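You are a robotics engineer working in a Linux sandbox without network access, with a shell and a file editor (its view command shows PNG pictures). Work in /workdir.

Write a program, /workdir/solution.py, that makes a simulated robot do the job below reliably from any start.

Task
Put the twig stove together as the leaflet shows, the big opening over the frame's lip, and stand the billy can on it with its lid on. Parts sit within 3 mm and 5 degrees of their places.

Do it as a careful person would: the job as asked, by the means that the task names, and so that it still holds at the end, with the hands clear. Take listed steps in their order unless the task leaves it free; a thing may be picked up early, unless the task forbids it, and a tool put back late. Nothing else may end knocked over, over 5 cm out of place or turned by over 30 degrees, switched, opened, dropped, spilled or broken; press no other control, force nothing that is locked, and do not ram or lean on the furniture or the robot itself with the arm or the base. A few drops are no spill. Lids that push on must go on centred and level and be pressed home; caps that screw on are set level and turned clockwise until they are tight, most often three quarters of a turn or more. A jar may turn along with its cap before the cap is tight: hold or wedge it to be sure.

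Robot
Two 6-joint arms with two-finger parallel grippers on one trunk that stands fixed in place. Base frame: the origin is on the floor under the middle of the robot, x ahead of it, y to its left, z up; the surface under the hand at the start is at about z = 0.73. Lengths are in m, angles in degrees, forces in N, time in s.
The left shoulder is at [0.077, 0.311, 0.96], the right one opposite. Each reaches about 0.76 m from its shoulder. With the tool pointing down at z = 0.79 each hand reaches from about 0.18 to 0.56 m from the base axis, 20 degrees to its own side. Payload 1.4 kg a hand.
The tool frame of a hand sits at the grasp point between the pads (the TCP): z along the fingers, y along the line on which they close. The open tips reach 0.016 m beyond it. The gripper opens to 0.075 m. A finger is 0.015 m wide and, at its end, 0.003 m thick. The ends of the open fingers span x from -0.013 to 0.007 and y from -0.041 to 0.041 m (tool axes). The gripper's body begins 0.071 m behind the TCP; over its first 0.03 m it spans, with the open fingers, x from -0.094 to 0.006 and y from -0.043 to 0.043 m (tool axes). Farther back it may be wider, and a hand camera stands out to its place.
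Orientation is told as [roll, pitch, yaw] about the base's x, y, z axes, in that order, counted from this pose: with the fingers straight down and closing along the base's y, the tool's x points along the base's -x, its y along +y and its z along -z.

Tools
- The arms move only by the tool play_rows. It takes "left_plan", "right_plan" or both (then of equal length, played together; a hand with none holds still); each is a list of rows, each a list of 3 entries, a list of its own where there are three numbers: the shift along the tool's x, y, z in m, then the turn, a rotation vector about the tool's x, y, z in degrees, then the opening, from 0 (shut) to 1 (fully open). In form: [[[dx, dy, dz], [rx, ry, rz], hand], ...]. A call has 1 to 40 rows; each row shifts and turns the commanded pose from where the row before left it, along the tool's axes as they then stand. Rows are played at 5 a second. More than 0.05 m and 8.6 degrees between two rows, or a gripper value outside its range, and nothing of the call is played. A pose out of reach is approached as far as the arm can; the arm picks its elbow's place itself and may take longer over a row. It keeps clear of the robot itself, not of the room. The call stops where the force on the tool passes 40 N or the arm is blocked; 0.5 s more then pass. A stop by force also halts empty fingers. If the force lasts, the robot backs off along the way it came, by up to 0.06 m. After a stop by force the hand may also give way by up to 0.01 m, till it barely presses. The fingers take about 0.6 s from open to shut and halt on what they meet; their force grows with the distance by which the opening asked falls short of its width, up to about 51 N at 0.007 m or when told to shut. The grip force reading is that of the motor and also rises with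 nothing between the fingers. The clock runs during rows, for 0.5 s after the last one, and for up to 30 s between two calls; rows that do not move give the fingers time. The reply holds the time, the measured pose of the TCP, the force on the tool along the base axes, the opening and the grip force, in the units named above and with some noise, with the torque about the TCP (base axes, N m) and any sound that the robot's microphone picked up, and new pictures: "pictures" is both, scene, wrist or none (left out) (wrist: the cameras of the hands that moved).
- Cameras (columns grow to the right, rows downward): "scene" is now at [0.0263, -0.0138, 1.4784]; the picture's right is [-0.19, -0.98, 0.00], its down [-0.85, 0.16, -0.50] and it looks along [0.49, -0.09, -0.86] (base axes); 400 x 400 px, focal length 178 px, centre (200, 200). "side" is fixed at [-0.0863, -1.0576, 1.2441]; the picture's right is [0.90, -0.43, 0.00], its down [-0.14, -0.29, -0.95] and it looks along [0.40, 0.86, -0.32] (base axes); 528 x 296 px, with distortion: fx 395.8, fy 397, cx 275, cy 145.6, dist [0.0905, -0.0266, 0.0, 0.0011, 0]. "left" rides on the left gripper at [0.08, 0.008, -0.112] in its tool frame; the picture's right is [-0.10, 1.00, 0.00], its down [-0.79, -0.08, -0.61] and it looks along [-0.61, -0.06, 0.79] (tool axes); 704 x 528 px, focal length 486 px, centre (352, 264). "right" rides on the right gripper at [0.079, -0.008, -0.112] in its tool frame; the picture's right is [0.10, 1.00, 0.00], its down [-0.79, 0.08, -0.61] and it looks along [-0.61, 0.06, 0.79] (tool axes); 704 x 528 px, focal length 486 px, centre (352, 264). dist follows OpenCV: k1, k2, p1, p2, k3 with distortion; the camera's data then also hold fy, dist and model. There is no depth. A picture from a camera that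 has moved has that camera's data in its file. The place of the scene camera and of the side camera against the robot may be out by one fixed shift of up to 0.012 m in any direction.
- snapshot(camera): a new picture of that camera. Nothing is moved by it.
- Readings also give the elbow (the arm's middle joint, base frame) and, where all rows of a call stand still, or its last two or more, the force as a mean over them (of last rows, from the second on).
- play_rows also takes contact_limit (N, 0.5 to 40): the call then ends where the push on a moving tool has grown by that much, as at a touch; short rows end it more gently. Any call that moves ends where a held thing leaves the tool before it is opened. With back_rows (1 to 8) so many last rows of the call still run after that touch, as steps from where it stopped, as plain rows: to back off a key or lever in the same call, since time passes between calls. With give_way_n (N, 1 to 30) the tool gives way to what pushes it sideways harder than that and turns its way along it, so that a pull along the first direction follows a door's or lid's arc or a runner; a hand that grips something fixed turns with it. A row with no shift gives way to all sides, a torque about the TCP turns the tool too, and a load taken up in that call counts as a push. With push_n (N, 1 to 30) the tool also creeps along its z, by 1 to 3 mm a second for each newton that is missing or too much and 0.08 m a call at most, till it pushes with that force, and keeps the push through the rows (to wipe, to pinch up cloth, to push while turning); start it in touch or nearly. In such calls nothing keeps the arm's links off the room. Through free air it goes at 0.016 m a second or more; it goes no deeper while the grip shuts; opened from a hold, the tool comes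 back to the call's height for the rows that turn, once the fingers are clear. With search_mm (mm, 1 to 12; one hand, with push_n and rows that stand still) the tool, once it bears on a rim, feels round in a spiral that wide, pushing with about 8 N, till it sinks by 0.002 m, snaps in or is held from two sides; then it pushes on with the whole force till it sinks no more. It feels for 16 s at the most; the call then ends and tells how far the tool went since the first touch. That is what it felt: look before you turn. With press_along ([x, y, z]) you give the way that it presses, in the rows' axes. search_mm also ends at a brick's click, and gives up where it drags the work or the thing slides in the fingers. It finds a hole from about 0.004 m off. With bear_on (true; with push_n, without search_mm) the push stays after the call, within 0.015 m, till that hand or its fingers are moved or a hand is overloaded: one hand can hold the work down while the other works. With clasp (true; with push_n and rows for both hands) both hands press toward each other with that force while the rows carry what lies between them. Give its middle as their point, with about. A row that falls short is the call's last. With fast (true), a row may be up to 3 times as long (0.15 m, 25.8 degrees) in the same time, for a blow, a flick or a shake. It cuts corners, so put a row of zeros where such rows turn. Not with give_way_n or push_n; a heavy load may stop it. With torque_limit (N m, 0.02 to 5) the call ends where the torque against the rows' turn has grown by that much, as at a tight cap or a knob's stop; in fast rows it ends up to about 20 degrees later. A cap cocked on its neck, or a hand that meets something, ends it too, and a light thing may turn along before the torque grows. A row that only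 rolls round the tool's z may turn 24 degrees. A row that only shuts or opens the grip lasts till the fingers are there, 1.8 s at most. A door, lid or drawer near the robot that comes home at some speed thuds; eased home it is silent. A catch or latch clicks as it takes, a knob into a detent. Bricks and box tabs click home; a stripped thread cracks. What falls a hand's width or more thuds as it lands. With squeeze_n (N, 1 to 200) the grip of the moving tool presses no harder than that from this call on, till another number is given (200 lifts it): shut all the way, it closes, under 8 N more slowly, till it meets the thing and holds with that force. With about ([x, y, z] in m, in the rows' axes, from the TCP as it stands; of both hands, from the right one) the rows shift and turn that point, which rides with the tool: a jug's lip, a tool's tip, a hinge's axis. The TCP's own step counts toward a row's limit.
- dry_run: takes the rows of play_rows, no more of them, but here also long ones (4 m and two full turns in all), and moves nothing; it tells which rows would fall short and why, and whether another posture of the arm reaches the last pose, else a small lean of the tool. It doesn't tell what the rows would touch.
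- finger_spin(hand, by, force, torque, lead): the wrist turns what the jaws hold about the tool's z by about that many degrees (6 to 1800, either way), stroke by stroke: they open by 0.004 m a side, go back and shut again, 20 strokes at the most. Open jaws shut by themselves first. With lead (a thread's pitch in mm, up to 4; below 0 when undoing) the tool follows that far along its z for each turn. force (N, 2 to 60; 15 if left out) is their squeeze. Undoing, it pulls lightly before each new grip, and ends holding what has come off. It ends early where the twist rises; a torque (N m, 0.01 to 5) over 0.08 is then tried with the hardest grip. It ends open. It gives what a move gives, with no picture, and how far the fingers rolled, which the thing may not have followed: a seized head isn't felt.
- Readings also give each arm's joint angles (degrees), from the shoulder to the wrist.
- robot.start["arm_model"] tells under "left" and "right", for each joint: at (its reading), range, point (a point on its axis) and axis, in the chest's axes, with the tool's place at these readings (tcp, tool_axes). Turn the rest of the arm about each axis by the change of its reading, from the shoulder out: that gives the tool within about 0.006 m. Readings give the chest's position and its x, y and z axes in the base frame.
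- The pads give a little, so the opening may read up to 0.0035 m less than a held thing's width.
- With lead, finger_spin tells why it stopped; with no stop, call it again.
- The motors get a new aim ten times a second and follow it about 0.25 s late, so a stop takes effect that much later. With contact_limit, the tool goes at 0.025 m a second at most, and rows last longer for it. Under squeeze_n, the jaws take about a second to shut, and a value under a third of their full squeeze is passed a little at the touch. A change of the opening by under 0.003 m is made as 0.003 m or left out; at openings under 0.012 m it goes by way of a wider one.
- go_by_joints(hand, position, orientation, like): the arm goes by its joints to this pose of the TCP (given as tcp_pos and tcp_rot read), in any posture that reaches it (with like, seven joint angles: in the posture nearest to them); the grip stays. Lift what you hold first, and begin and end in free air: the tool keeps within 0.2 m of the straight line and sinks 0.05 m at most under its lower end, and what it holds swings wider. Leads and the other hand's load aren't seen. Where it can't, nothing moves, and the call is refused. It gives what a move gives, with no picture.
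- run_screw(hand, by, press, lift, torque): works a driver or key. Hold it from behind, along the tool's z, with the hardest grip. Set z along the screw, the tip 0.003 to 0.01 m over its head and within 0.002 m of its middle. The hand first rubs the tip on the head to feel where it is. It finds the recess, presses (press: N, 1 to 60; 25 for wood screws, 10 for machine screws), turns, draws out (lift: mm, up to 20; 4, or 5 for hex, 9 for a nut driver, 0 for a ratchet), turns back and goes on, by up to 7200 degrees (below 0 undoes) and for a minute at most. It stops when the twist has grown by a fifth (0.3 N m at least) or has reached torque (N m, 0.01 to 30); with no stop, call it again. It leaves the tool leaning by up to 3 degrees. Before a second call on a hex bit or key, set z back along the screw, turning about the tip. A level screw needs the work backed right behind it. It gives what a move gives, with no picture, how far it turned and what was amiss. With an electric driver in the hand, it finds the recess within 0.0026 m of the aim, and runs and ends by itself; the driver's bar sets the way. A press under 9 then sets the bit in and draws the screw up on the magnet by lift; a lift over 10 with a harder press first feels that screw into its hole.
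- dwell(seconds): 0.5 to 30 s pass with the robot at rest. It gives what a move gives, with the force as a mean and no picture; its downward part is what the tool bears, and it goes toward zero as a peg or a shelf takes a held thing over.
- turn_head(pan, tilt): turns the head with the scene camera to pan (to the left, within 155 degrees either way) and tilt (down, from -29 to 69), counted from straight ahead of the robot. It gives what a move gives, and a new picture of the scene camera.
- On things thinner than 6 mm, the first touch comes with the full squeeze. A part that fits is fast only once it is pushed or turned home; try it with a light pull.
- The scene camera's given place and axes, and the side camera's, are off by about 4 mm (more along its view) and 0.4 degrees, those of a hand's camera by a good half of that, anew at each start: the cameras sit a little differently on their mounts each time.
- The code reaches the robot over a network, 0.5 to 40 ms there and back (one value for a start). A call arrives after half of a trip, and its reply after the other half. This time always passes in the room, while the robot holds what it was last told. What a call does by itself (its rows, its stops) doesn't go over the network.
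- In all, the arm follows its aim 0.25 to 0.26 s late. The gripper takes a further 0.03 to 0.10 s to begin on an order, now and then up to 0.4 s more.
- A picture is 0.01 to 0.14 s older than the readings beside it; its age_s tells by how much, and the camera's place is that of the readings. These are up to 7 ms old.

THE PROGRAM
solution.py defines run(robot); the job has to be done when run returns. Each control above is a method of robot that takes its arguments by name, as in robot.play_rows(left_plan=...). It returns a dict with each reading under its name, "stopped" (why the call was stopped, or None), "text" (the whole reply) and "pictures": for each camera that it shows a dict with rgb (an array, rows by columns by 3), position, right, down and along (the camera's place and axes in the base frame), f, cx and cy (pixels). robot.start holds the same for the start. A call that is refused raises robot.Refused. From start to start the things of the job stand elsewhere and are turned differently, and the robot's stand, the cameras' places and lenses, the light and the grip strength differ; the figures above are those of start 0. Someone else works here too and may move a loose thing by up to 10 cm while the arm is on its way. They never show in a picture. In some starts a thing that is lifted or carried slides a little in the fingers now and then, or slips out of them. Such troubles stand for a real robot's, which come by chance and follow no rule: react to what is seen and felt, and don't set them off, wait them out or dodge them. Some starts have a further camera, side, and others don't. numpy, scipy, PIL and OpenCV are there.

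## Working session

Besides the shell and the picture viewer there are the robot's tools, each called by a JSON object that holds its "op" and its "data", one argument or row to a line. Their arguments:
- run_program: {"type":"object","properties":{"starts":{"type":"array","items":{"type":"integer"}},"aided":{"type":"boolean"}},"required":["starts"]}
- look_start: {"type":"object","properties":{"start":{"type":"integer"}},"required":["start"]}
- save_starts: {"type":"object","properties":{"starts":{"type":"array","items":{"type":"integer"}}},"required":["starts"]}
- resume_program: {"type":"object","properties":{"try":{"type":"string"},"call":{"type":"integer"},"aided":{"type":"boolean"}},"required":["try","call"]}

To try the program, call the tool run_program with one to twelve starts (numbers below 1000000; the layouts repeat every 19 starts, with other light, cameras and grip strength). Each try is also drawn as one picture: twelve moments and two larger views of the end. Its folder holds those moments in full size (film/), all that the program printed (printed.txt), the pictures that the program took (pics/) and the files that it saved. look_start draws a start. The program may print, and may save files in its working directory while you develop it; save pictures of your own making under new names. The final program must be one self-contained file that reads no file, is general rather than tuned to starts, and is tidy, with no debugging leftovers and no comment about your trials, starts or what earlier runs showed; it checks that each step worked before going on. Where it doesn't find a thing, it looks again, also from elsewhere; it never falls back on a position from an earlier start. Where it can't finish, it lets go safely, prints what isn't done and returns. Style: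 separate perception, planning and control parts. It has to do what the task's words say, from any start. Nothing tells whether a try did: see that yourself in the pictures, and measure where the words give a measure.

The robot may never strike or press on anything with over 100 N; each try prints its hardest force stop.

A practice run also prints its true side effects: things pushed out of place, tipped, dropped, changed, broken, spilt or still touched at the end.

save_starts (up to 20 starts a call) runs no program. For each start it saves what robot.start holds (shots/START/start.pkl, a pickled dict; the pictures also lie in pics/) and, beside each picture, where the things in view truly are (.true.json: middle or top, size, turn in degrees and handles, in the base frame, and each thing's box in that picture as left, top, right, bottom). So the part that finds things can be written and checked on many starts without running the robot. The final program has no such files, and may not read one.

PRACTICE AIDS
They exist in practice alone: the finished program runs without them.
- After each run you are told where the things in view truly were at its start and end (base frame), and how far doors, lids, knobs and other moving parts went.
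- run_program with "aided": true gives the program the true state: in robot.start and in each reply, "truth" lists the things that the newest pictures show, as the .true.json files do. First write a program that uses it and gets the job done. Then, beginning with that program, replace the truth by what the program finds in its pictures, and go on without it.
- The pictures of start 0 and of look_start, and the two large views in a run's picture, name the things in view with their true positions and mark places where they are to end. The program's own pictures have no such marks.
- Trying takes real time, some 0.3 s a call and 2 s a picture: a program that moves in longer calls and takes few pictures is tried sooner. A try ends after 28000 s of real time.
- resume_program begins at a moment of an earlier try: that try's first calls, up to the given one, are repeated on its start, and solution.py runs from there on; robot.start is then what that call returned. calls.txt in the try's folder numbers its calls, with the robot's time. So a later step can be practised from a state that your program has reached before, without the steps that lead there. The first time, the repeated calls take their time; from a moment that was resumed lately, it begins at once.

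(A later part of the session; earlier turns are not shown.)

```bash
cd /workdir; cat src/04* 
```

```text
# ======================================================================================================
# Perception: fitting edge models to one picture
# ======================================================================================================

Edges = namedtuple('Edges', 'points pixels normals slopes')
Fit = namedtuple('Fit', 'pose information pull share count merit')      # share of its points that meet an edge
NO_FIT = Fit(None, None, None, 0.0, 0, -np.inf)

ORIENTATIONS = 8
EDGE_NOISE, MODEL_ERROR = 0.65, 0.2 * MM             # in pixels, and on the thing
NEAREST = 0.06
INDEPENDENT_POINTS = 40
CHANCE_HITS = 0.3


def camera_pose(picture):
    u, _, v = np.linalg.svd(np.array([picture['right'], picture['down'], picture['along']]).T)
    return pose(u @ v, picture['position'])


def project(picture, points):
    """Pixels of points that are given in the camera's axes."""
    depth = np.maximum(points[..., 2:], 0.01)
    return points[..., :2] / depth * picture['f'] + (picture['cx'] - 0.5, picture['cy'] - 0.5)


def free_view(picture, mount, opening):
    """The part of a hand camera's picture that its own gripper leaves free."""
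    free = np.ones(picture['rgb'].shape[:2], np.uint8)
    finger = np.array([(8, -1, 17), (-9, -1, 17), (8, 4, 17), (-9, 4, 17), (9, 13, -40), (9, 25, -66),
                       (9, -1, -66), (-60, -1, -66), (-60, 25, -66)]) * MM + (0, opening * FULL_OPENING / 2, 0)
    body = np.array(list(itertools.product((-90, 9), (-48, 48), (-66, -110)))) * MM
    for part in (finger, finger * (1, -1, 1), body):
        corners = project(picture, apply(inverse(mount), part))
        cv2.fillConvexPoly(free, cv2.convexHull(corners.astype(np.int32)), 0)
    return cv2.erode(free, np.ones((13, 13), np.uint8), borderValue=0) > 0


def visible_edges(picture, free, place, members, blocked):
    """The edge points that a camera sees of a rigid group.

    place is the group's pose in the camera's axes, members are (shape, pose in the group), and blocked
    tells for points in the camera's axes whether something else hides them.
    """
    eye = inverse(place)[:3, 3]
    outlines = [shape.outline(apply(inverse(at), eye)) for shape, at in members]
    points = np.vstack([apply(at, p) for (p, _), (_, at) in zip(outlines, members)])
    directions = np.vstack([d @ at[:3, :3].T for (_, d), (_, at) in zip(outlines, members)])
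    seen = apply(place, points)
    pixels = project(picture, seen)
    tangents = project(picture, apply(place, points + directions * MM)) - pixels
    lengths = np.linalg.norm(tangents, axis=1) + 1e-9
    keep = ((seen[:, 2] > NEAREST) & (lengths * seen[:, 2] > 0.25 * MM * picture['f'])
            & (pixels > 0).all(1) & (pixels < free.shape[::-1]).all(1))
    keep[keep] = free[pixels[keep, 1].astype(int), pixels[keep, 0].astype(int)]
    for shape, at in members:
        keep[keep] = ~shape.hides(apply(inverse(at), eye), apply(inverse(at), points[keep]))
    keep[keep] = ~blocked(seen[keep])
    normals = tangents[keep, ::-1] * (-1, 1) / lengths[keep, None]
    seen = seen[keep]
    across = np.column_stack([normals, -(normals * seen[:, :2]).sum(1) / seen[:, 2]]) * picture['f'] / seen[:, 2:]
    across = across @ place[:3, :3]
    slopes = np.hstack([across, np.cross(points[keep], across)])
    return Edges(points[keep], pixels[keep], normals, slopes)


def edge_information(slopes, weights):
    """Weights of edge points as measurements; neighbours share their errors, so they count for less."""
    variances = EDGE_NOISE ** 2 + ((MODEL_ERROR * slopes[:, :3]) ** 2).sum(1)
    weights = weights * min(1, INDEPENDENT_POINTS / (weights.sum() + 1e-9)) / variances
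    return slopes.T @ (slopes * weights[:, None]), weights


class Photo:
    """A hand camera's picture, prepared for finding edge models in it."""

    def __init__(self, picture, free):
        self.picture, self.free = picture, free
        image = picture['rgb'].astype(np.float32)
        self.image = cv2.GaussianBlur(np.log(image + 0.35 * np.median(image)), (0, 0), 0.7)
        self.random = np.random.default_rng(0)
        self.levels = self._edge_maps()

    def _edge_maps(self):
        """How edge-like each pixel is for each orientation, at four degrees of blur."""
        gx, gy = (cv2.Sobel(self.image, cv2.CV_32F, *order, scale=1 / 8) for order in ((1, 0), (0, 1)))
        xx, xy, yy = (cv2.blur(cv2.transform(g, np.full((1, 3), 1 / 3)), (3, 3)) for g in (gx * gx, gx * gy, gy * gy))
        angles = np.arange(ORIENTATIONS) * np.pi / ORIENTATIONS
        across = [np.sqrt(np.maximum(c * c * xx + 2 * c * s * xy + s * s * yy, 0))
                  for c, s in zip(np.cos(angles).tolist(), np.sin(angles).tolist())]
        pyramids = []
        for k in range(ORIENTATIONS):
            strength = np.maximum(across[k] - across[k - ORIENTATIONS // 2], 0) * self.free
            pyramid = [strength / (strength + 0.03)]
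            for _ in range(3):
                pyramid.append(cv2.pyrDown(pyramid[-1]))
            pyramids.append([np.pad(cv2.GaussianBlur(m, (0, 0), 0.7) - 0.7 * cv2.GaussianBlur(m, (0, 0), 3), 1)
                             for m in pyramid])
        return [np.array(maps) for maps in zip(*pyramids)]

    def _scores(self, edges, places, level):
        maps = self.levels[level]
        bins = np.round(np.arctan2(edges.normals[:, 1], edges.normals[:, 0]) / np.pi * ORIENTATIONS).astype(int)
        pixels = project(self.picture, apply(places.astype(np.float32), edges.points.astype(np.float32)))
        cells = np.clip(pixels / 2 ** level + 1.5, 0, np.array(maps.shape[:0:-1]) - 1).astype(int)
        return maps[bins % ORIENTATIONS, cells[..., 1], cells[..., 0]].mean(1)

    def side_scores(self, corners, level):
        """How well each side of many polygons (camera's axes) meets an edge."""
        maps, pixels = self.levels[level], project(self.picture, corners).astype(np.float32)
        sides = np.roll(pixels, -1, 1) - pixels
        bins = np.round(np.arctan2(sides[..., 0], -sides[..., 1]) / np.pi * ORIENTATIONS).astype(int) % ORIENTATIONS
        points = pixels[:, :, None] + sides[:, :, None] * np.linspace(0.07, 0.93, 8, dtype=np.float32)[:, None]
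        cells = np.clip(points / 2 ** level + 1.5, 0, np.array(maps.shape[:0:-1], np.float32) - 1).astype(np.int32)
        return maps[bins[..., None], cells[..., 1], cells[..., 0]].mean(2)

    def _draw(self, covariance, count):
        return self.random.normal(size=(count, 6)) @ np.linalg.cholesky(covariance).T

    def _search(self, edges, place, covariance, modes):
        """Poses near place at which the edges fit well, with their scores: a coarse to fine random search."""
        total = len(edges.points)
        edges = Edges(*(column[::max(1, total // 130)] for column in edges))
        metric = edges.slopes.T @ edges.slopes / len(edges.points)
        prior = np.linalg.inv(covariance)
        start = int(np.clip(np.log2(np.sqrt(np.trace(metric @ covariance)) / 2.5), 0, 2))
        volume = np.sqrt(np.linalg.det(np.eye(6) + covariance @ metric / 4 ** start))
        motions = self._draw(covariance, int(np.clip(30 * volume, 300, 6000)))
        motions = motions[np.argsort(-self._scores(edges, place @ twist(motions), start))]
        found = []
        while len(motions) and len(found) < modes:
            best, apart = motions[:1], motions - motions[0]
            motions = motions[((apart @ metric) * apart).sum(1) > 4 ** (start + 1)]
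            for level in (start, start, max(start - 1, 0), max(start - 1, 0), 0):
                steps = self._draw(np.linalg.inv(metric / 4 ** level / 0.7 + prior), 160)
                trials = np.vstack([best, best[np.arange(160) % len(best)] + steps])
                scores = self._scores(edges, place @ twist(trials), level) - 0.002 * ((trials @ prior) * trials).sum(1)
                best = trials[np.argsort(-scores)[:8]]
            found.append((scores.max() * np.sqrt(total), place @ twist(best[0])))
        return found

    def _nearest_edges(self, edges, blur):
        """For each edge point the offset to the picture's nearest edge, and that edge's weight."""
        span = np.arange(-int(2.5 * blur) - 1.5, int(2.5 * blur) + 1.6, 0.5)
        profile = 0
        for along in range(-2, 3):
            centres = edges.pixels + along * edges.normals[:, ::-1] * (-1, 1)
            grid = (centres[:, None] + span[:, None] * edges.normals[:, None]).astype(np.float32)
            profile = profile + cv2.remap(self.image, grid, None, cv2.INTER_LINEAR, borderMode=cv2.BORDER_REPLICATE)
        slope = np.sqrt((((profile[:, 2:] - profile[:, :-2]) / 5) ** 2).mean(2))
        before, middle, after, span = slope[:, :-2], slope[:, 1:-1], slope[:, 2:], span[2:-2]
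        merit = np.minimum(middle, 0.08) * (middle >= before) * (middle > after) * np.exp(-0.5 * (span / blur) ** 2)
        peak = np.arange(len(merit)), merit.argmax(1)
        vertex = 0.25 * (before - after)[peak] / ((before - 2 * middle + after)[peak] - 1e-9)
        weights = np.clip((middle[peak] - 0.007) / 0.025, 0, 1) * (merit[peak] > 0)
        return span[peak[1]] + np.clip(vertex, -0.5, 0.5), weights

    def _refine(self, edges_at, place, expected, covariance):
        prior = np.linalg.inv(covariance)
        for blur in (2.0, 1.4, 1.0, 1.0):
            edges = edges_at(place)
            if len(edges.points) < 12:
                return NO_FIT
            offsets, strengths = self._nearest_edges(edges, blur)
            motion, back = np.zeros(6), motion_between(place, expected)
            for _ in range(4):
                misses = offsets - edges.slopes @ motion
                information, weights = edge_information(edges.slopes, strengths / (1 + (misses / (0.5 * blur)) ** 2))
                motion = np.linalg.solve(information + prior, edges.slopes.T @ (weights * offsets) + prior @ back)
            place = place @ twist(motion)
        misses = offsets - edges.slopes @ motion
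        hits = strengths * (abs(misses) < 1)
        merit = (hits - CHANCE_HITS).sum() - back @ prior @ back
        return Fit(place, information, edges.slopes.T @ (weights * misses), hits.mean(), len(hits), merit)

    def match(self, members, guesses, covariance, blocked):
        """The best fit of a rigid group near any of the guessed poses (camera's axes)."""
        def edges_at(place):
            return visible_edges(self.picture, self.free, place, members, blocked)

        found = []
        for guess in guesses:
            edges = edges_at(guess)
            if len(edges.points) >= 12:
                modes = 6 if len(guesses) == 1 else 2
                found += [(*mode, guess) for mode in self._search(edges, guess, covariance, modes)]
        found.sort(key=lambda mode: -mode[0])
        fits = [self._refine(edges_at, place, guess, covariance) for _, place, guess in found[:2 + len(guesses) // 3]]
        return max(fits, key=lambda fit: fit.merit, default=NO_FIT)
```

```bash
cd /workdir; cat src/05* 
```

```text
# ======================================================================================================
# Perception: likely places of a thing in the head camera's picture
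# ======================================================================================================

Tint = namedtuple('Tint', 'mean scatter')            # log brightness, red over green, green over blue
Blob = namedtuple('Blob', 'tint height radius')

BENCH_TINT = Tint((0, 0, 0), (0.13, 0.017, 0.022))
IRON = Tint((-0.42, -0.01, -0.04), (0.13, 0.017, 0.025))
RUST = Tint((-0.29, 0.04, -0.03), (0.14, 0.02, 0.025))
TAN = Tint((-0.21, 0.08, 0.17), (0.2, 0.03, 0.06))
GREEN = Tint((-0.35, -0.16, 0.16), (0.22, 0.07, 0.07))

CELL = 5 * MM
WORK_MIDDLE, WORK_RADIUS = (0.48, 0.0), 0.52         # the kit lies before the robot
BENCH_GRID = np.stack(np.meshgrid(np.arange(0.2, 0.8, CELL), np.arange(-0.56, 0.56, CELL), indexing='ij'), -1)


def bench_colours(picture, height):
    """For each cell of the bench the colour that shows at that height over it, against the bench's own."""
    points = np.dstack([BENCH_GRID, np.full(BENCH_GRID.shape[:2], BENCH_Z + height)])
    pixels = project(picture, apply(inverse(camera_pose(picture)), points)).astype(np.float32)
    image = cv2.remap(picture['rgb'].astype(np.float32), pixels, None, cv2.INTER_LINEAR)
    red, green, blue = np.moveaxis(np.log(cv2.GaussianBlur(image, (0, 0), 1) + 8), -1, 0)
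    colours = np.dstack([(red + green + blue) / 3, red - green, green - blue])
    return colours - np.median(colours[(abs(BENCH_GRID - WORK_MIDDLE) < (0.17, 0.35)).all(-1)], 0)


def likeness(colours, tint):
    return np.exp(-0.5 * (((colours - tint.mean) / tint.scatter) ** 2).sum(-1))


def free_to_the_left(picture, outline):
    """The y up to which the bench is bare to the left of the things that have these outline points."""
    eye = np.array(picture['position'])
    shadow = eye + (outline - eye) * (BENCH_Z - eye[2]) / (outline[:, 2:] - eye[2])
    x, y = np.moveaxis(BENCH_GRID, -1, 0)
    strip = (y > shadow[:, 1].max() + 20 * MM) & (abs(x - 0.51) < 0.14)
    coloured = np.linalg.norm(bench_colours(picture, 0)[..., 1:], axis=-1) > 0.08
    taken = (coloured & strip).sum(0) >= 3
    return y[0, taken.argmax() if taken.any() else -1] - 10 * MM


def likely_place(picture, blob, tints, taken):
    """The bench point at which a blob of these tints stands out most; taken are (point, radius) to skip."""
    colours = bench_colours(picture, blob.height)
    own = np.max([likeness(colours, tint) for tint in tints], 0)
    share = own / (own + likeness(colours, BENCH_TINT) + 0.03)
    distance = np.hypot(*np.mgrid[-30:31, -30:31]) * CELL
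    disc, ring = distance < blob.radius, abs(distance - 1.5 * blob.radius - 10 * MM) < 10 * MM
    score = cv2.filter2D(share, -1, disc / disc.sum() - ring / ring.sum())
    score *= np.exp(-(np.linalg.norm(BENCH_GRID - WORK_MIDDLE, axis=-1) / WORK_RADIUS) ** 16)
    for point, radius in taken:
        score[np.linalg.norm(BENCH_GRID - point, axis=-1) < radius] = -1
    return BENCH_GRID[np.unravel_index(score.argmax(), score.shape)]
```

```bash
cd /workdir; cat src/06_*; cat src/06x* 
```

```text
# ======================================================================================================
# Perception: one Kalman filter over the places of the things and the errors of the arms
# ======================================================================================================

SEEN_PLAINLY, SEEN_WELL, SEEN = 0.75, 0.62, 0.48     # share of a model's edge points that meet an edge
FEWEST_POINTS = 35
SURPRISE = 22
FIT_FLOOR, GROUP_FLOOR = spread(0.15, 0.1), spread(1.0, 0.7)
RANGE_ERROR = 0.0025                                 # of a fit, along the line of sight
SEARCH_FLOOR, ANY_ROUND_TURN = spread(0.8, 0.6), spread(0, (0, 0, 3))
PINCHED_FLAT, PINCHED_ROUND = spread((1.5, 0.4, 1.5), (0.6, 1.5, 0.6)), spread((2.5, 1, 2.5), 3.5)
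UNKNOWN_PLACE = spread((16, 16, 0.5), (0.15, 0.15, 8))


def on_bench_spread(millimetres, degrees):
    return spread((millimetres, millimetres, 0.01), (0.01, 0.01, degrees))


def nearest_turn(part, place):
    """Of the poses in which a part looks as it does at place, the nearest to its own."""
    period = 360 / part.shape.symmetry if part.shape.symmetry else 1e-6
    return place @ turn('z', period * round(yaw_of(inverse(place) @ part.pose) / period))


def seat_error(part, base, seat):
    return motion_between(nearest_turn(part, base.pose @ seat), part.pose)


class Body:
    """Something rigid whose pose is estimated against its parent (None: the base frame)."""

    def __init__(self, parent, local, covariance):
        self.parent, self.local, self.prior = parent, local, covariance

    @property
    def pose(self):
        return self.local if self.parent is None else self.parent.pose @ self.local

    def slopes(self):
        return adjoint(self.pose)

    def correct(self, change):
        self.local = self.local @ twist(change)


class Thing(Body):
    """A part of the kit or a holder. It is lost until a hand camera has found it."""

    def __init__(self, name, shape, blob, holder=None, slot=None):
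        super().__init__(holder, np.eye(4) if slot is None else slot, spread((1.5, 0.6, 0.5), (1.5, 0.4, 0.5)))
        self.name, self.shape, self.blob, self.lost = name, shape, blob, holder is None
        self.holder, self.home = holder, slot            # where it is kept: on a holder, or (None) on the bench

    @property
    def root(self):
        return self.parent.root if isinstance(self.parent, Thing) else self

    @property
    def on_bench(self):
        return self.parent is None

    @property
    def fallen(self):
        return self.on_bench and self.shape.sheet

    @property
    def in_hand(self):
        return not self.on_bench and self.root is self

    def about_pads(self, covariance):
        """A held thing's covariance from one that is given about the pads, in the tool's axes."""
        carry = adjoint(inverse(self.local) @ shift(z=PAD_MIDDLE))
        return carry @ covariance @ carry.T

    @property
    def slip(self):
        """How far the thing may have shifted when it is not where it is expected."""
        if self.in_hand:
            return self.about_pads(spread((5, 1, 5), (5, 8, 5) if self.shape.rounds else (2, 8, 2)))
        return on_bench_spread(7, 5) if self.on_bench and not self.fallen else spread(2.5, 2.5)


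class Arm:
    """An arm's readings and how they err: each joint has an offset, sags under weight and has play."""
    OFFSET, SAG, PLAY = slice(0, 6), slice(6, 12), slice(12, 18)
    PLAY_SPREAD = np.array([0.11, 0.14, 0.08, 0.15, 0.1, 0.06]) * DEG
    JOLT = np.diag(np.r_[np.zeros(12), 3 * PLAY_SPREAD] ** 2)
    parent = None

    def __init__(self, side, tool, picture):
        self.side, self.read, self.opening, self.lens = side, backward(side, tool)[0], 1.0, picture
        self.errors = np.r_[np.zeros(6), np.array([0, 0.7, 1.5, 4.5, 4.5, 0]) * DEG, np.zeros(6)]
        self.prior = np.diag(np.r_[np.array([1, 1.3, 1.3, 2.2, 1.6, 2.2, 0, 0.7, 2, 1.5, 2, 0]) * DEG,
                                   self.PLAY_SPREAD] ** 2)
        self.mount = inverse(tool) @ camera_pose(picture)
        self.tool = Body(self, np.eye(4), spread(2, 0.05))
        self.camera = Body(self.tool, self.mount, spread((1.7, 1.7, 2.5), 0.2))
        self.correct(0)

    def error_at(self, joints):
        errors = self.errors
        return errors[self.OFFSET] + errors[self.SAG] * gravity_levers(self.side, joints) + errors[self.PLAY]

    def solve(self, tools):
        """True joint angles for true poses of the tool, and their slack."""
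        return backward(self.side, tools @ inverse(self.tool.local), self.errors[self.OFFSET])

    def slopes(self):
        columns = jacobian(self.side, self.joints)
        return np.hstack([columns, columns * gravity_levers(self.side, self.joints), columns])

    def correct(self, change):
        self.errors = self.errors + change
        self.joints = self.read + self.error_at(self.read + self.errors[self.OFFSET])
        self.pose = forward(self.side, self.joints).tool


class World:
    """The estimates of all bodies with their joint covariance."""

    def __init__(self, arms, things):
        self.arms, self.things = arms, things
        bodies = [body for arm in arms for body in (arm, arm.tool, arm.camera)] + things
        ends = np.cumsum([len(body.prior) for body in bodies])
        self.index = {body: slice(end - len(body.prior), end) for body, end in zip(bodies, ends)}
        self.covariance = np.zeros((ends[-1], ends[-1]))
        for body in bodies:
            self.loosen(body, body.prior)

    def other(self, arm):
        return self.arms[arm is self.arms[0]]

    def family(self, thing):
        """A thing and all that it carries."""
        return [thing] + [member for child in self.things if child.parent is thing for member in self.family(child)]

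    def held(self, arm):
        return next((thing for thing in self.things if thing.parent is arm.tool), None)

    def members(self, things):
        return [(thing.shape, inverse(things[0].pose) @ thing.pose) for thing in things]

    def scene(self):
        """The poses of the things that are neither lost nor in a hand."""
        return {thing: thing.pose for thing in self.things if thing.root.on_bench and not thing.root.lost}

    def load(self, arm):
        """Balls, in the tool's axes, that stand for what an arm holds."""
        held = self.held(arm)
        points = [apply(held.local @ at, shape.skeleton) for shape, at in self.members(self.family(held))] if held else []
        return np.pad(np.vstack(points + [np.zeros((0, 3))]), ((0, 0), (0, 1)), constant_values=2 * MM)

    def _slopes(self, body, against):
        """How a body's small motion against another, in its own axes, depends on the state."""
        result = np.zeros((6, len(self.covariance)))
        for link, sign in ((body, 1), (against, -1)):
            while link is not None:
                result[:, self.index[link]] += sign * link.slopes()
                link = link.parent
        return adjoint(inverse(body.pose)) @ result

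    def doubt(self, body, against):
        slopes = self._slopes(body, against)
        return slopes @ self.covariance @ slopes.T

    def loosen(self, body, covariance):
        self.covariance[self.index[body], self.index[body]] += covariance

    def put(self, thing, parent, local, covariance):
        """Starts a thing's estimate afresh."""
        thing.parent, thing.local = parent, local
        self.covariance[self.index[thing]] = self.covariance[:, self.index[thing]] = 0
        self.loosen(thing, covariance)

    def lose(self, thing, near):
        """Takes in that a thing has to be looked for on the bench, near a pose."""
        self.put(thing, None, upright(near), UNKNOWN_PLACE)
        thing.lost = True

    def attach(self, thing, parent, covariance):
        """From now on a thing goes with this parent; covariance tells how far it may shift as that begins."""
        change = np.eye(len(self.covariance))
        change[self.index[thing]] = self._slopes(thing, parent)
        thing.local, thing.parent = thing.pose if parent is None else inverse(parent.pose) @ thing.pose, parent
        self.covariance = change @ self.covariance @ change.T
        self.loosen(thing, covariance)

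    def take_reading(self, arm, tool):
        """Follows an arm to a new reading; the farther a joint has turned, the less is known of its play."""
        read = backward(arm.side, tool)[0]
        travel, arm.read = abs(read - arm.read), read
        kept = np.r_[np.ones(12), np.exp(-travel / (20 * DEG))]
        self.covariance[self.index[arm]] *= kept[:, None]
        self.covariance[:, self.index[arm]] *= kept
        self.loosen(arm, np.diag(np.r_[np.zeros(12), arm.PLAY_SPREAD ** 2 * (1 - np.exp(-travel / (2 * DEG)))]))
        arm.correct(arm.errors * (kept - 1))

    def pinch(self, arm, part, grip):
        """From now on a part goes with a hand, whose pads have centred it and turned it flat to them."""
        in_plane = motion_between(grip, inverse(part.pose) @ arm.tool.pose) * (1, 0, 1, 0, 1, 0)
        part.parent, part.local = arm.tool, inverse(grip @ twist(in_plane))
        self.put(part, arm.tool, part.local, part.about_pads(PINCHED_ROUND if part.shape.rounds else PINCHED_FLAT))

    def _weighing(self, slopes, information, floor):
        return np.linalg.inv(np.eye(6) + information @ (slopes @ self.covariance @ slopes.T + floor))

    def _update(self, slopes, information, evidence, floor):
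        gain = self.covariance @ slopes.T
        weighed = gain @ self._weighing(slopes, information, floor)
        self.covariance = self.covariance - weighed @ information @ gain.T
        self.covariance = (self.covariance + self.covariance.T) / 2
        for body, index in self.index.items():
            body.correct(weighed[index] @ evidence)

    def absorb(self, arm, thing, fit, floor):
        """Takes in a fit. If it is a surprise, the thing may have slipped or an arm's joints may have given."""
        evidence = fit.information @ motion_between(inverse(arm.camera.pose) @ thing.pose, fit.pose) + fit.pull
        off = np.linalg.solve(fit.information + np.linalg.inv(spread(30, 20)), evidence)
        ray = RANGE_ERROR * np.r_[inverse(fit.pose)[:3, 3], 0, 0, 0]
        slopes, floor = self._slopes(thing, arm.camera), floor + np.outer(ray, ray)
        if off @ self._weighing(slopes, fit.information, floor) @ fit.information @ off > SURPRISE:
            self.loosen(thing, thing.slip)
            for suspect in self.arms:
                self.loosen(suspect, Arm.JOLT * (abs(slopes[:, self.index[suspect]]).max() > MM))
        self._update(slopes, fit.information, evidence, floor)

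    def bed(self, part, base, seat, play):
        """Takes in that a part lies in its seat within play, if that agrees with what was seen; tells if so."""
        off = motion_between(part.pose, nearest_turn(part, base.pose @ seat))
        slopes, information = self._slopes(part, base), np.linalg.inv(play)
        agrees = off @ self._weighing(slopes, information, 0) @ information @ off < SURPRISE
        if agrees:
            self._update(slopes, information, information @ off, 0)
        return agrees

    def screen(self, arm, camera, apart):
        """A test of which points (axes of that camera pose) the other arm or things not in apart hide."""
        other = self.other(arm)
        centres, radii = arm_balls(other.side, other.joints, other.opening)
        centres = apply(inverse(camera), centres)
        solids = [(thing.shape, inverse(thing.pose) @ camera) for thing in self.things
                  if thing not in apart and not thing.root.lost]

        def blocked(points):
            along = np.clip(points @ centres.T / (points ** 2).sum(1, keepdims=True), 0, 1)
            hidden = (np.linalg.norm(along[..., None] * points[:, None] - centres, axis=2) < radii + MM).any(1)
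            for shape, place in solids:
                hidden |= shape.hides(place[:3, 3], apply(place, points))
            return hidden

        return blocked

    def shown(self, arm, camera, group, members=None):
        """The edges of a group, or of members in its stead, that a hand camera would see from a pose."""
        return visible_edges(arm.lens, free_view(arm.lens, arm.mount, arm.opening), inverse(camera) @ group[0].pose,
                             members or self.members(group), self.screen(arm, camera, group))


class Sighting:
    """One picture of a hand camera, compared with the world and taken into it."""

    def __init__(self, world, arm, picture):
        self.world, self.arm = world, arm
        world.take_reading(arm, camera_pose(picture) @ inverse(arm.mount))
        self.photo = Photo(picture, free_view(picture, arm.mount, arm.opening))

    def _in_camera(self, thing):
        return inverse(self.arm.camera.pose) @ thing.pose

    def follow(self, group):
        """The evidence that a rigid group is near its expected place: above 0 for it, below 0 against it."""
        thing, world, photo = group[0], self.world, self.photo
        members, expected = world.members(group), self._in_camera(thing)
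        count = len(world.shown(self.arm, self.arm.camera.pose, group).points)
        if count < FEWEST_POINTS:
            return 0.0
        blocked = world.screen(self.arm, self.arm.camera.pose, group)
        near = 3 * world.doubt(thing, self.arm.camera) + SEARCH_FLOOR + ANY_ROUND_TURN * bool(thing.shape.rounds)
        fit, edge_on = photo.match(members, [expected], near, blocked), thing.shape.edge_on(inverse(expected)[:3, 3])
        if fit.share < SEEN_WELL and not edge_on:
            wide = photo.match(members, [expected], near + thing.slip, blocked)
            if wide.share > SEEN_WELL and wide.count > 2 * FEWEST_POINTS and wide.merit > 1.3 * fit.merit + 5:
                fit = wide
        if fit.share < SEEN:
            return (fit.share - SEEN_WELL) * count * (count > 2 * FEWEST_POINTS and not (edge_on and thing.in_hand))
        if not edge_on and fit.count >= FEWEST_POINTS:
            world.absorb(self.arm, thing, fit, FIT_FLOOR if len(group) == 1 else GROUP_FLOOR)
        return 1.0 if edge_on else (fit.share - CHANCE_HITS) * fit.count

    def check(self, focus):
        """Follows all groups in view, then the things in focus one by one. Tells the evidence for each."""
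        evidence = {}
        for root in dict.fromkeys(thing.root for thing in focus + self.world.things if not thing.root.lost):
            group = self.world.family(root)
            evidence[root] = self.follow(group)
            if len(group) > 1 and evidence[root]:
                for thing in group:
                    if (thing in focus or evidence[root] < 0) and (thing is root or evidence[root] > 0):
                        evidence[thing] = max(self.follow([thing]), evidence.get(thing, -np.inf))
        return evidence

    def search(self, thing):
        """Looks for a lost thing on the bench near its guessed place, at any turn; tells how well it shows."""
        world, shape, group = self.world, thing.shape, self.world.family(thing)
        members, blocked = world.members(group), world.screen(self.arm, self.arm.camera.pose, group)
        count = 24 // shape.symmetry if shape.symmetry else 1
        guesses = [self._in_camera(thing) @ turn('z', 15 * k) for k in range(count)]
        fit = self.photo.match(members, guesses, world.doubt(thing, self.arm.camera) + SEARCH_FLOOR, blocked)
        for _ in range(2 * bool(fit.count and shape.look_alikes)):
            others = [self.photo.match(members, [fit.pose @ other], spread((5, 5, 2), (1.5, 1.5, 3)), blocked)
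                      for other in shape.look_alikes]
            best = max([fit] + others, key=lambda fit: fit.merit)
            if best is fit:
                break
            fit = best
        if fit.share < (SEEN + SEEN_WELL) / 2 or fit.count < 2 * FEWEST_POINTS:
            return 0.0
        world.put(thing, None, upright(self.arm.camera.pose @ fit.pose), UNKNOWN_PLACE)
        world.absorb(self.arm, thing, fit, GROUP_FLOOR)
        return fit.share

    def mark_turn(self, thing):
        """By how many degrees a thing's lip or handle shows turned from where it is expected, or None."""
        mark, place = thing.shape.mark, self._in_camera(thing)
        blocked = self.world.screen(self.arm, self.arm.camera.pose, self.world.family(thing))

        def hidden(points):
            return blocked(points) | mark.rest.hides(inverse(place)[:3, 3], apply(inverse(place), points))

        guesses = [place @ turn('z', 360 * k / mark.turns) for k in range(mark.turns)]
        play = spread(0.8, (0.4, 0.4, 0.3 * mark.turns))
        fit = self.photo.match([(mark.shape, np.eye(4))], guesses, play, hidden)
        return yaw_of(inverse(place) @ fit.pose) if fit.share > SEEN and fit.merit > 6 else None


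# ======================================================================================================
# Perception: a plate or a bar that has fallen, and may lie or lean in any way
# ======================================================================================================

FALL_RADIUS = 0.15
FALL_AREA = Shape()
FALL_AREA.cylinder(130, (0, 30))
LOW_THING = 35 * MM                                  # a sheet lies on lower things and leans against higher ones


def support_heights(solids, points):
    """The height of the bench, or of the low solids on it, under each of these points."""
    low, size = points.reshape(-1, 3).min(0)[:2], 2 * MM
    cells = ((points[..., :2] - low) / size).astype(int)
    heights = np.full(cells.reshape(-1, 2).max(0) + 1, BENCH_Z, np.float32)
    for shape, place in solids:
        for box in shape.boxes:
            corners = apply(place, np.array(list(itertools.product(*box))))
            if corners[:, 2].max() < BENCH_Z + LOW_THING:
                outline, mask = ((corners[:, :2] - low) / size).astype(np.int32), np.zeros(heights.shape, np.uint8)
                cv2.fillConvexPoly(mask, cv2.convexHull(outline[:, ::-1].copy()), 1)
                heights = np.maximum(heights, mask * corners[:, 2].max())
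    return heights[cells[..., 0], cells[..., 1]]


def face_points(shape, across, up):
    """Points on a sheet's middle plane, from its middle, at these shares of its half width and half height."""
    return np.column_stack([across, np.zeros(len(across)), up]) * shape.half


def lying_poses(shape, solids, spot, count, random):
    """Random poses of a sheet's middle around a spot: flat, aslant or on edge, and let down till they touch."""
    kind = random.random(count)
    steep = kind > 0.7
    tilt = np.where(steep, random.uniform(25, 90, count), random.uniform(0, 25, count) * (kind > 0.15))
    spin = np.where(steep, 90 * random.integers(0, 2, count), random.uniform(0, 180, count))
    heading, bearing = random.uniform(0, 360, (2, count))
    places = np.tile(np.eye(4), (count, 1, 1))
    places[:, :3, :3] = Rotation.from_euler('ZXY', np.column_stack([heading, 90 - tilt, spin]), degrees=True).as_matrix()
    places[:, :2, 3] = spot + np.column_stack(_turned(FALL_RADIUS * random.random(count) ** 0.6, 0, bearing * DEG))
    points = apply(places, face_points(shape, *np.mgrid[-1:1:5j, -1:1:5j].reshape(2, -1)))
    places[:, 2, 3] = (support_heights(solids, points) - points[..., 2]).max(1) + MM
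    return places


class FallenSheet:
    """Finds a sheet in several pictures at once, by the edges that the known things do not account for."""

    def __init__(self, world, part, random):
        self.world, self.part, self.random, self.views = world, part, random, []

    def add(self, sighting):
        world, arm, photo = self.world, sighting.arm, sighting.photo
        known = np.zeros(photo.free.shape, np.uint8)
        for thing in world.scene():
            edges = world.shown(arm, arm.camera.pose, [thing])
            for pixel, along in zip(edges.pixels, 3 * edges.normals[:, ::-1] * (-1, 1)):
                cv2.line(known, *(tuple(np.round(pixel + way).astype(int)) for way in (along, -along)), 1, 5)
        self.views.append((photo, Photo(photo.picture, photo.free & (known == 0)), arm.camera.pose,
                           world.screen(arm, arm.camera.pose, [self.part])))

    @staticmethod
    def _facing(places):
        """How much a view counts, from poses in its camera's axes: seen edge on, a sheet fits any long line."""
        cosines = (places[..., :3, 1] * places[..., :3, 3]).sum(-1) / np.linalg.norm(places[..., :3, 3], axis=-1)
        return np.clip(4 * abs(cosines) - 0.6, 0, 1)

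    def _scores(self, places, level):
        """How well the outline fits at many poses. All four sides have to, for the bench has long seams."""
        corners, total = face_points(self.part.shape, (-1, 1, 1, -1), (-1, -1, 1, 1)), 0
        for _, unknown, camera, _ in self.views:
            seen = inverse(camera) @ places
            total = total + self._facing(seen)[:, None] * unknown.side_scores(apply(seen, corners), level)
        return np.log(np.maximum(total, 0) / len(self.views) + 0.04) @ np.sqrt(self.part.shape.half[[0, 2, 0, 2]])

    def _climb(self, place):
        best = place[None]
        for level, size in ((3, 6), (2, 4), (2, 3), (1, 2), (1, 1.2), (0, 0.8), (0, 0.5)):
            steps = twist(self.random.normal(size=(400, 6)) * size * np.repeat([MM, 1.2 * DEG], 3))
            trials = np.vstack([best, best[np.arange(400) % len(best)] @ steps])
            best = trials[np.argsort(-self._scores(trials, level))[:8]]
        return best[0]

    def _outlines(self, spot):
        """The few poses around a spot at which the sheet's outline meets most edges."""
        solids, kept = solids_of(self.world.scene()), []
        for _ in range(12):
            places = lying_poses(self.part.shape, solids, spot, 40000, self.random)
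            kept.append(places[np.argsort(-self._scores(places, 2))[:50]])
        climbed = [self._climb(place) for place in self._distinct(np.vstack(kept), 2, 40)]
        return self._distinct(np.array(climbed), 0, 5)

    def _distinct(self, places, level, count):
        """The best of these poses, leaving out those that lie close to a better one."""
        places, kept = places[np.argsort(-self._scores(places, level))], []
        while len(places) and len(kept) < count:
            kept.append(places[0])
            places = places[np.linalg.norm(places[:, :3, 3] - places[0, :3, 3], axis=1) > 6 * MM]
        return kept

    def _merit(self, place, play):
        """By how many edge points a view shows the sheet about there, beyond those that chance explains."""
        total = 0
        for photo, _, camera, blocked in self.views:
            seen = inverse(camera) @ place
            fit = photo.match([(self.part.shape, np.eye(4))], [seen], play, blocked)
            total += self._facing(seen @ self.part.shape.middle) * fit.count * (fit.share - SEEN)
        return total / len(self.views)

    def likeliest(self, spot, places):
        """The merit, parent and pose that suit the pictures best: one of places, or lying around a spot."""
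        shape = self.part.shape
        turns = (0, 180) if shape is BAR else (0, 90, 180, 270)
        rated = [(self._merit(local, spread(1, 1)), None, local) if parent is None else
                 (1.2 * self._merit(parent.pose @ local, spread(1.5, (4, 1, 1))) + 8, parent, local)
                 for parent, local in places + [(None, place @ turn('y', angle) @ inverse(shape.middle))
                                                for place in self._outlines(spot) for angle in turns]]
        return max(rated, key=lambda option: option[0])
```

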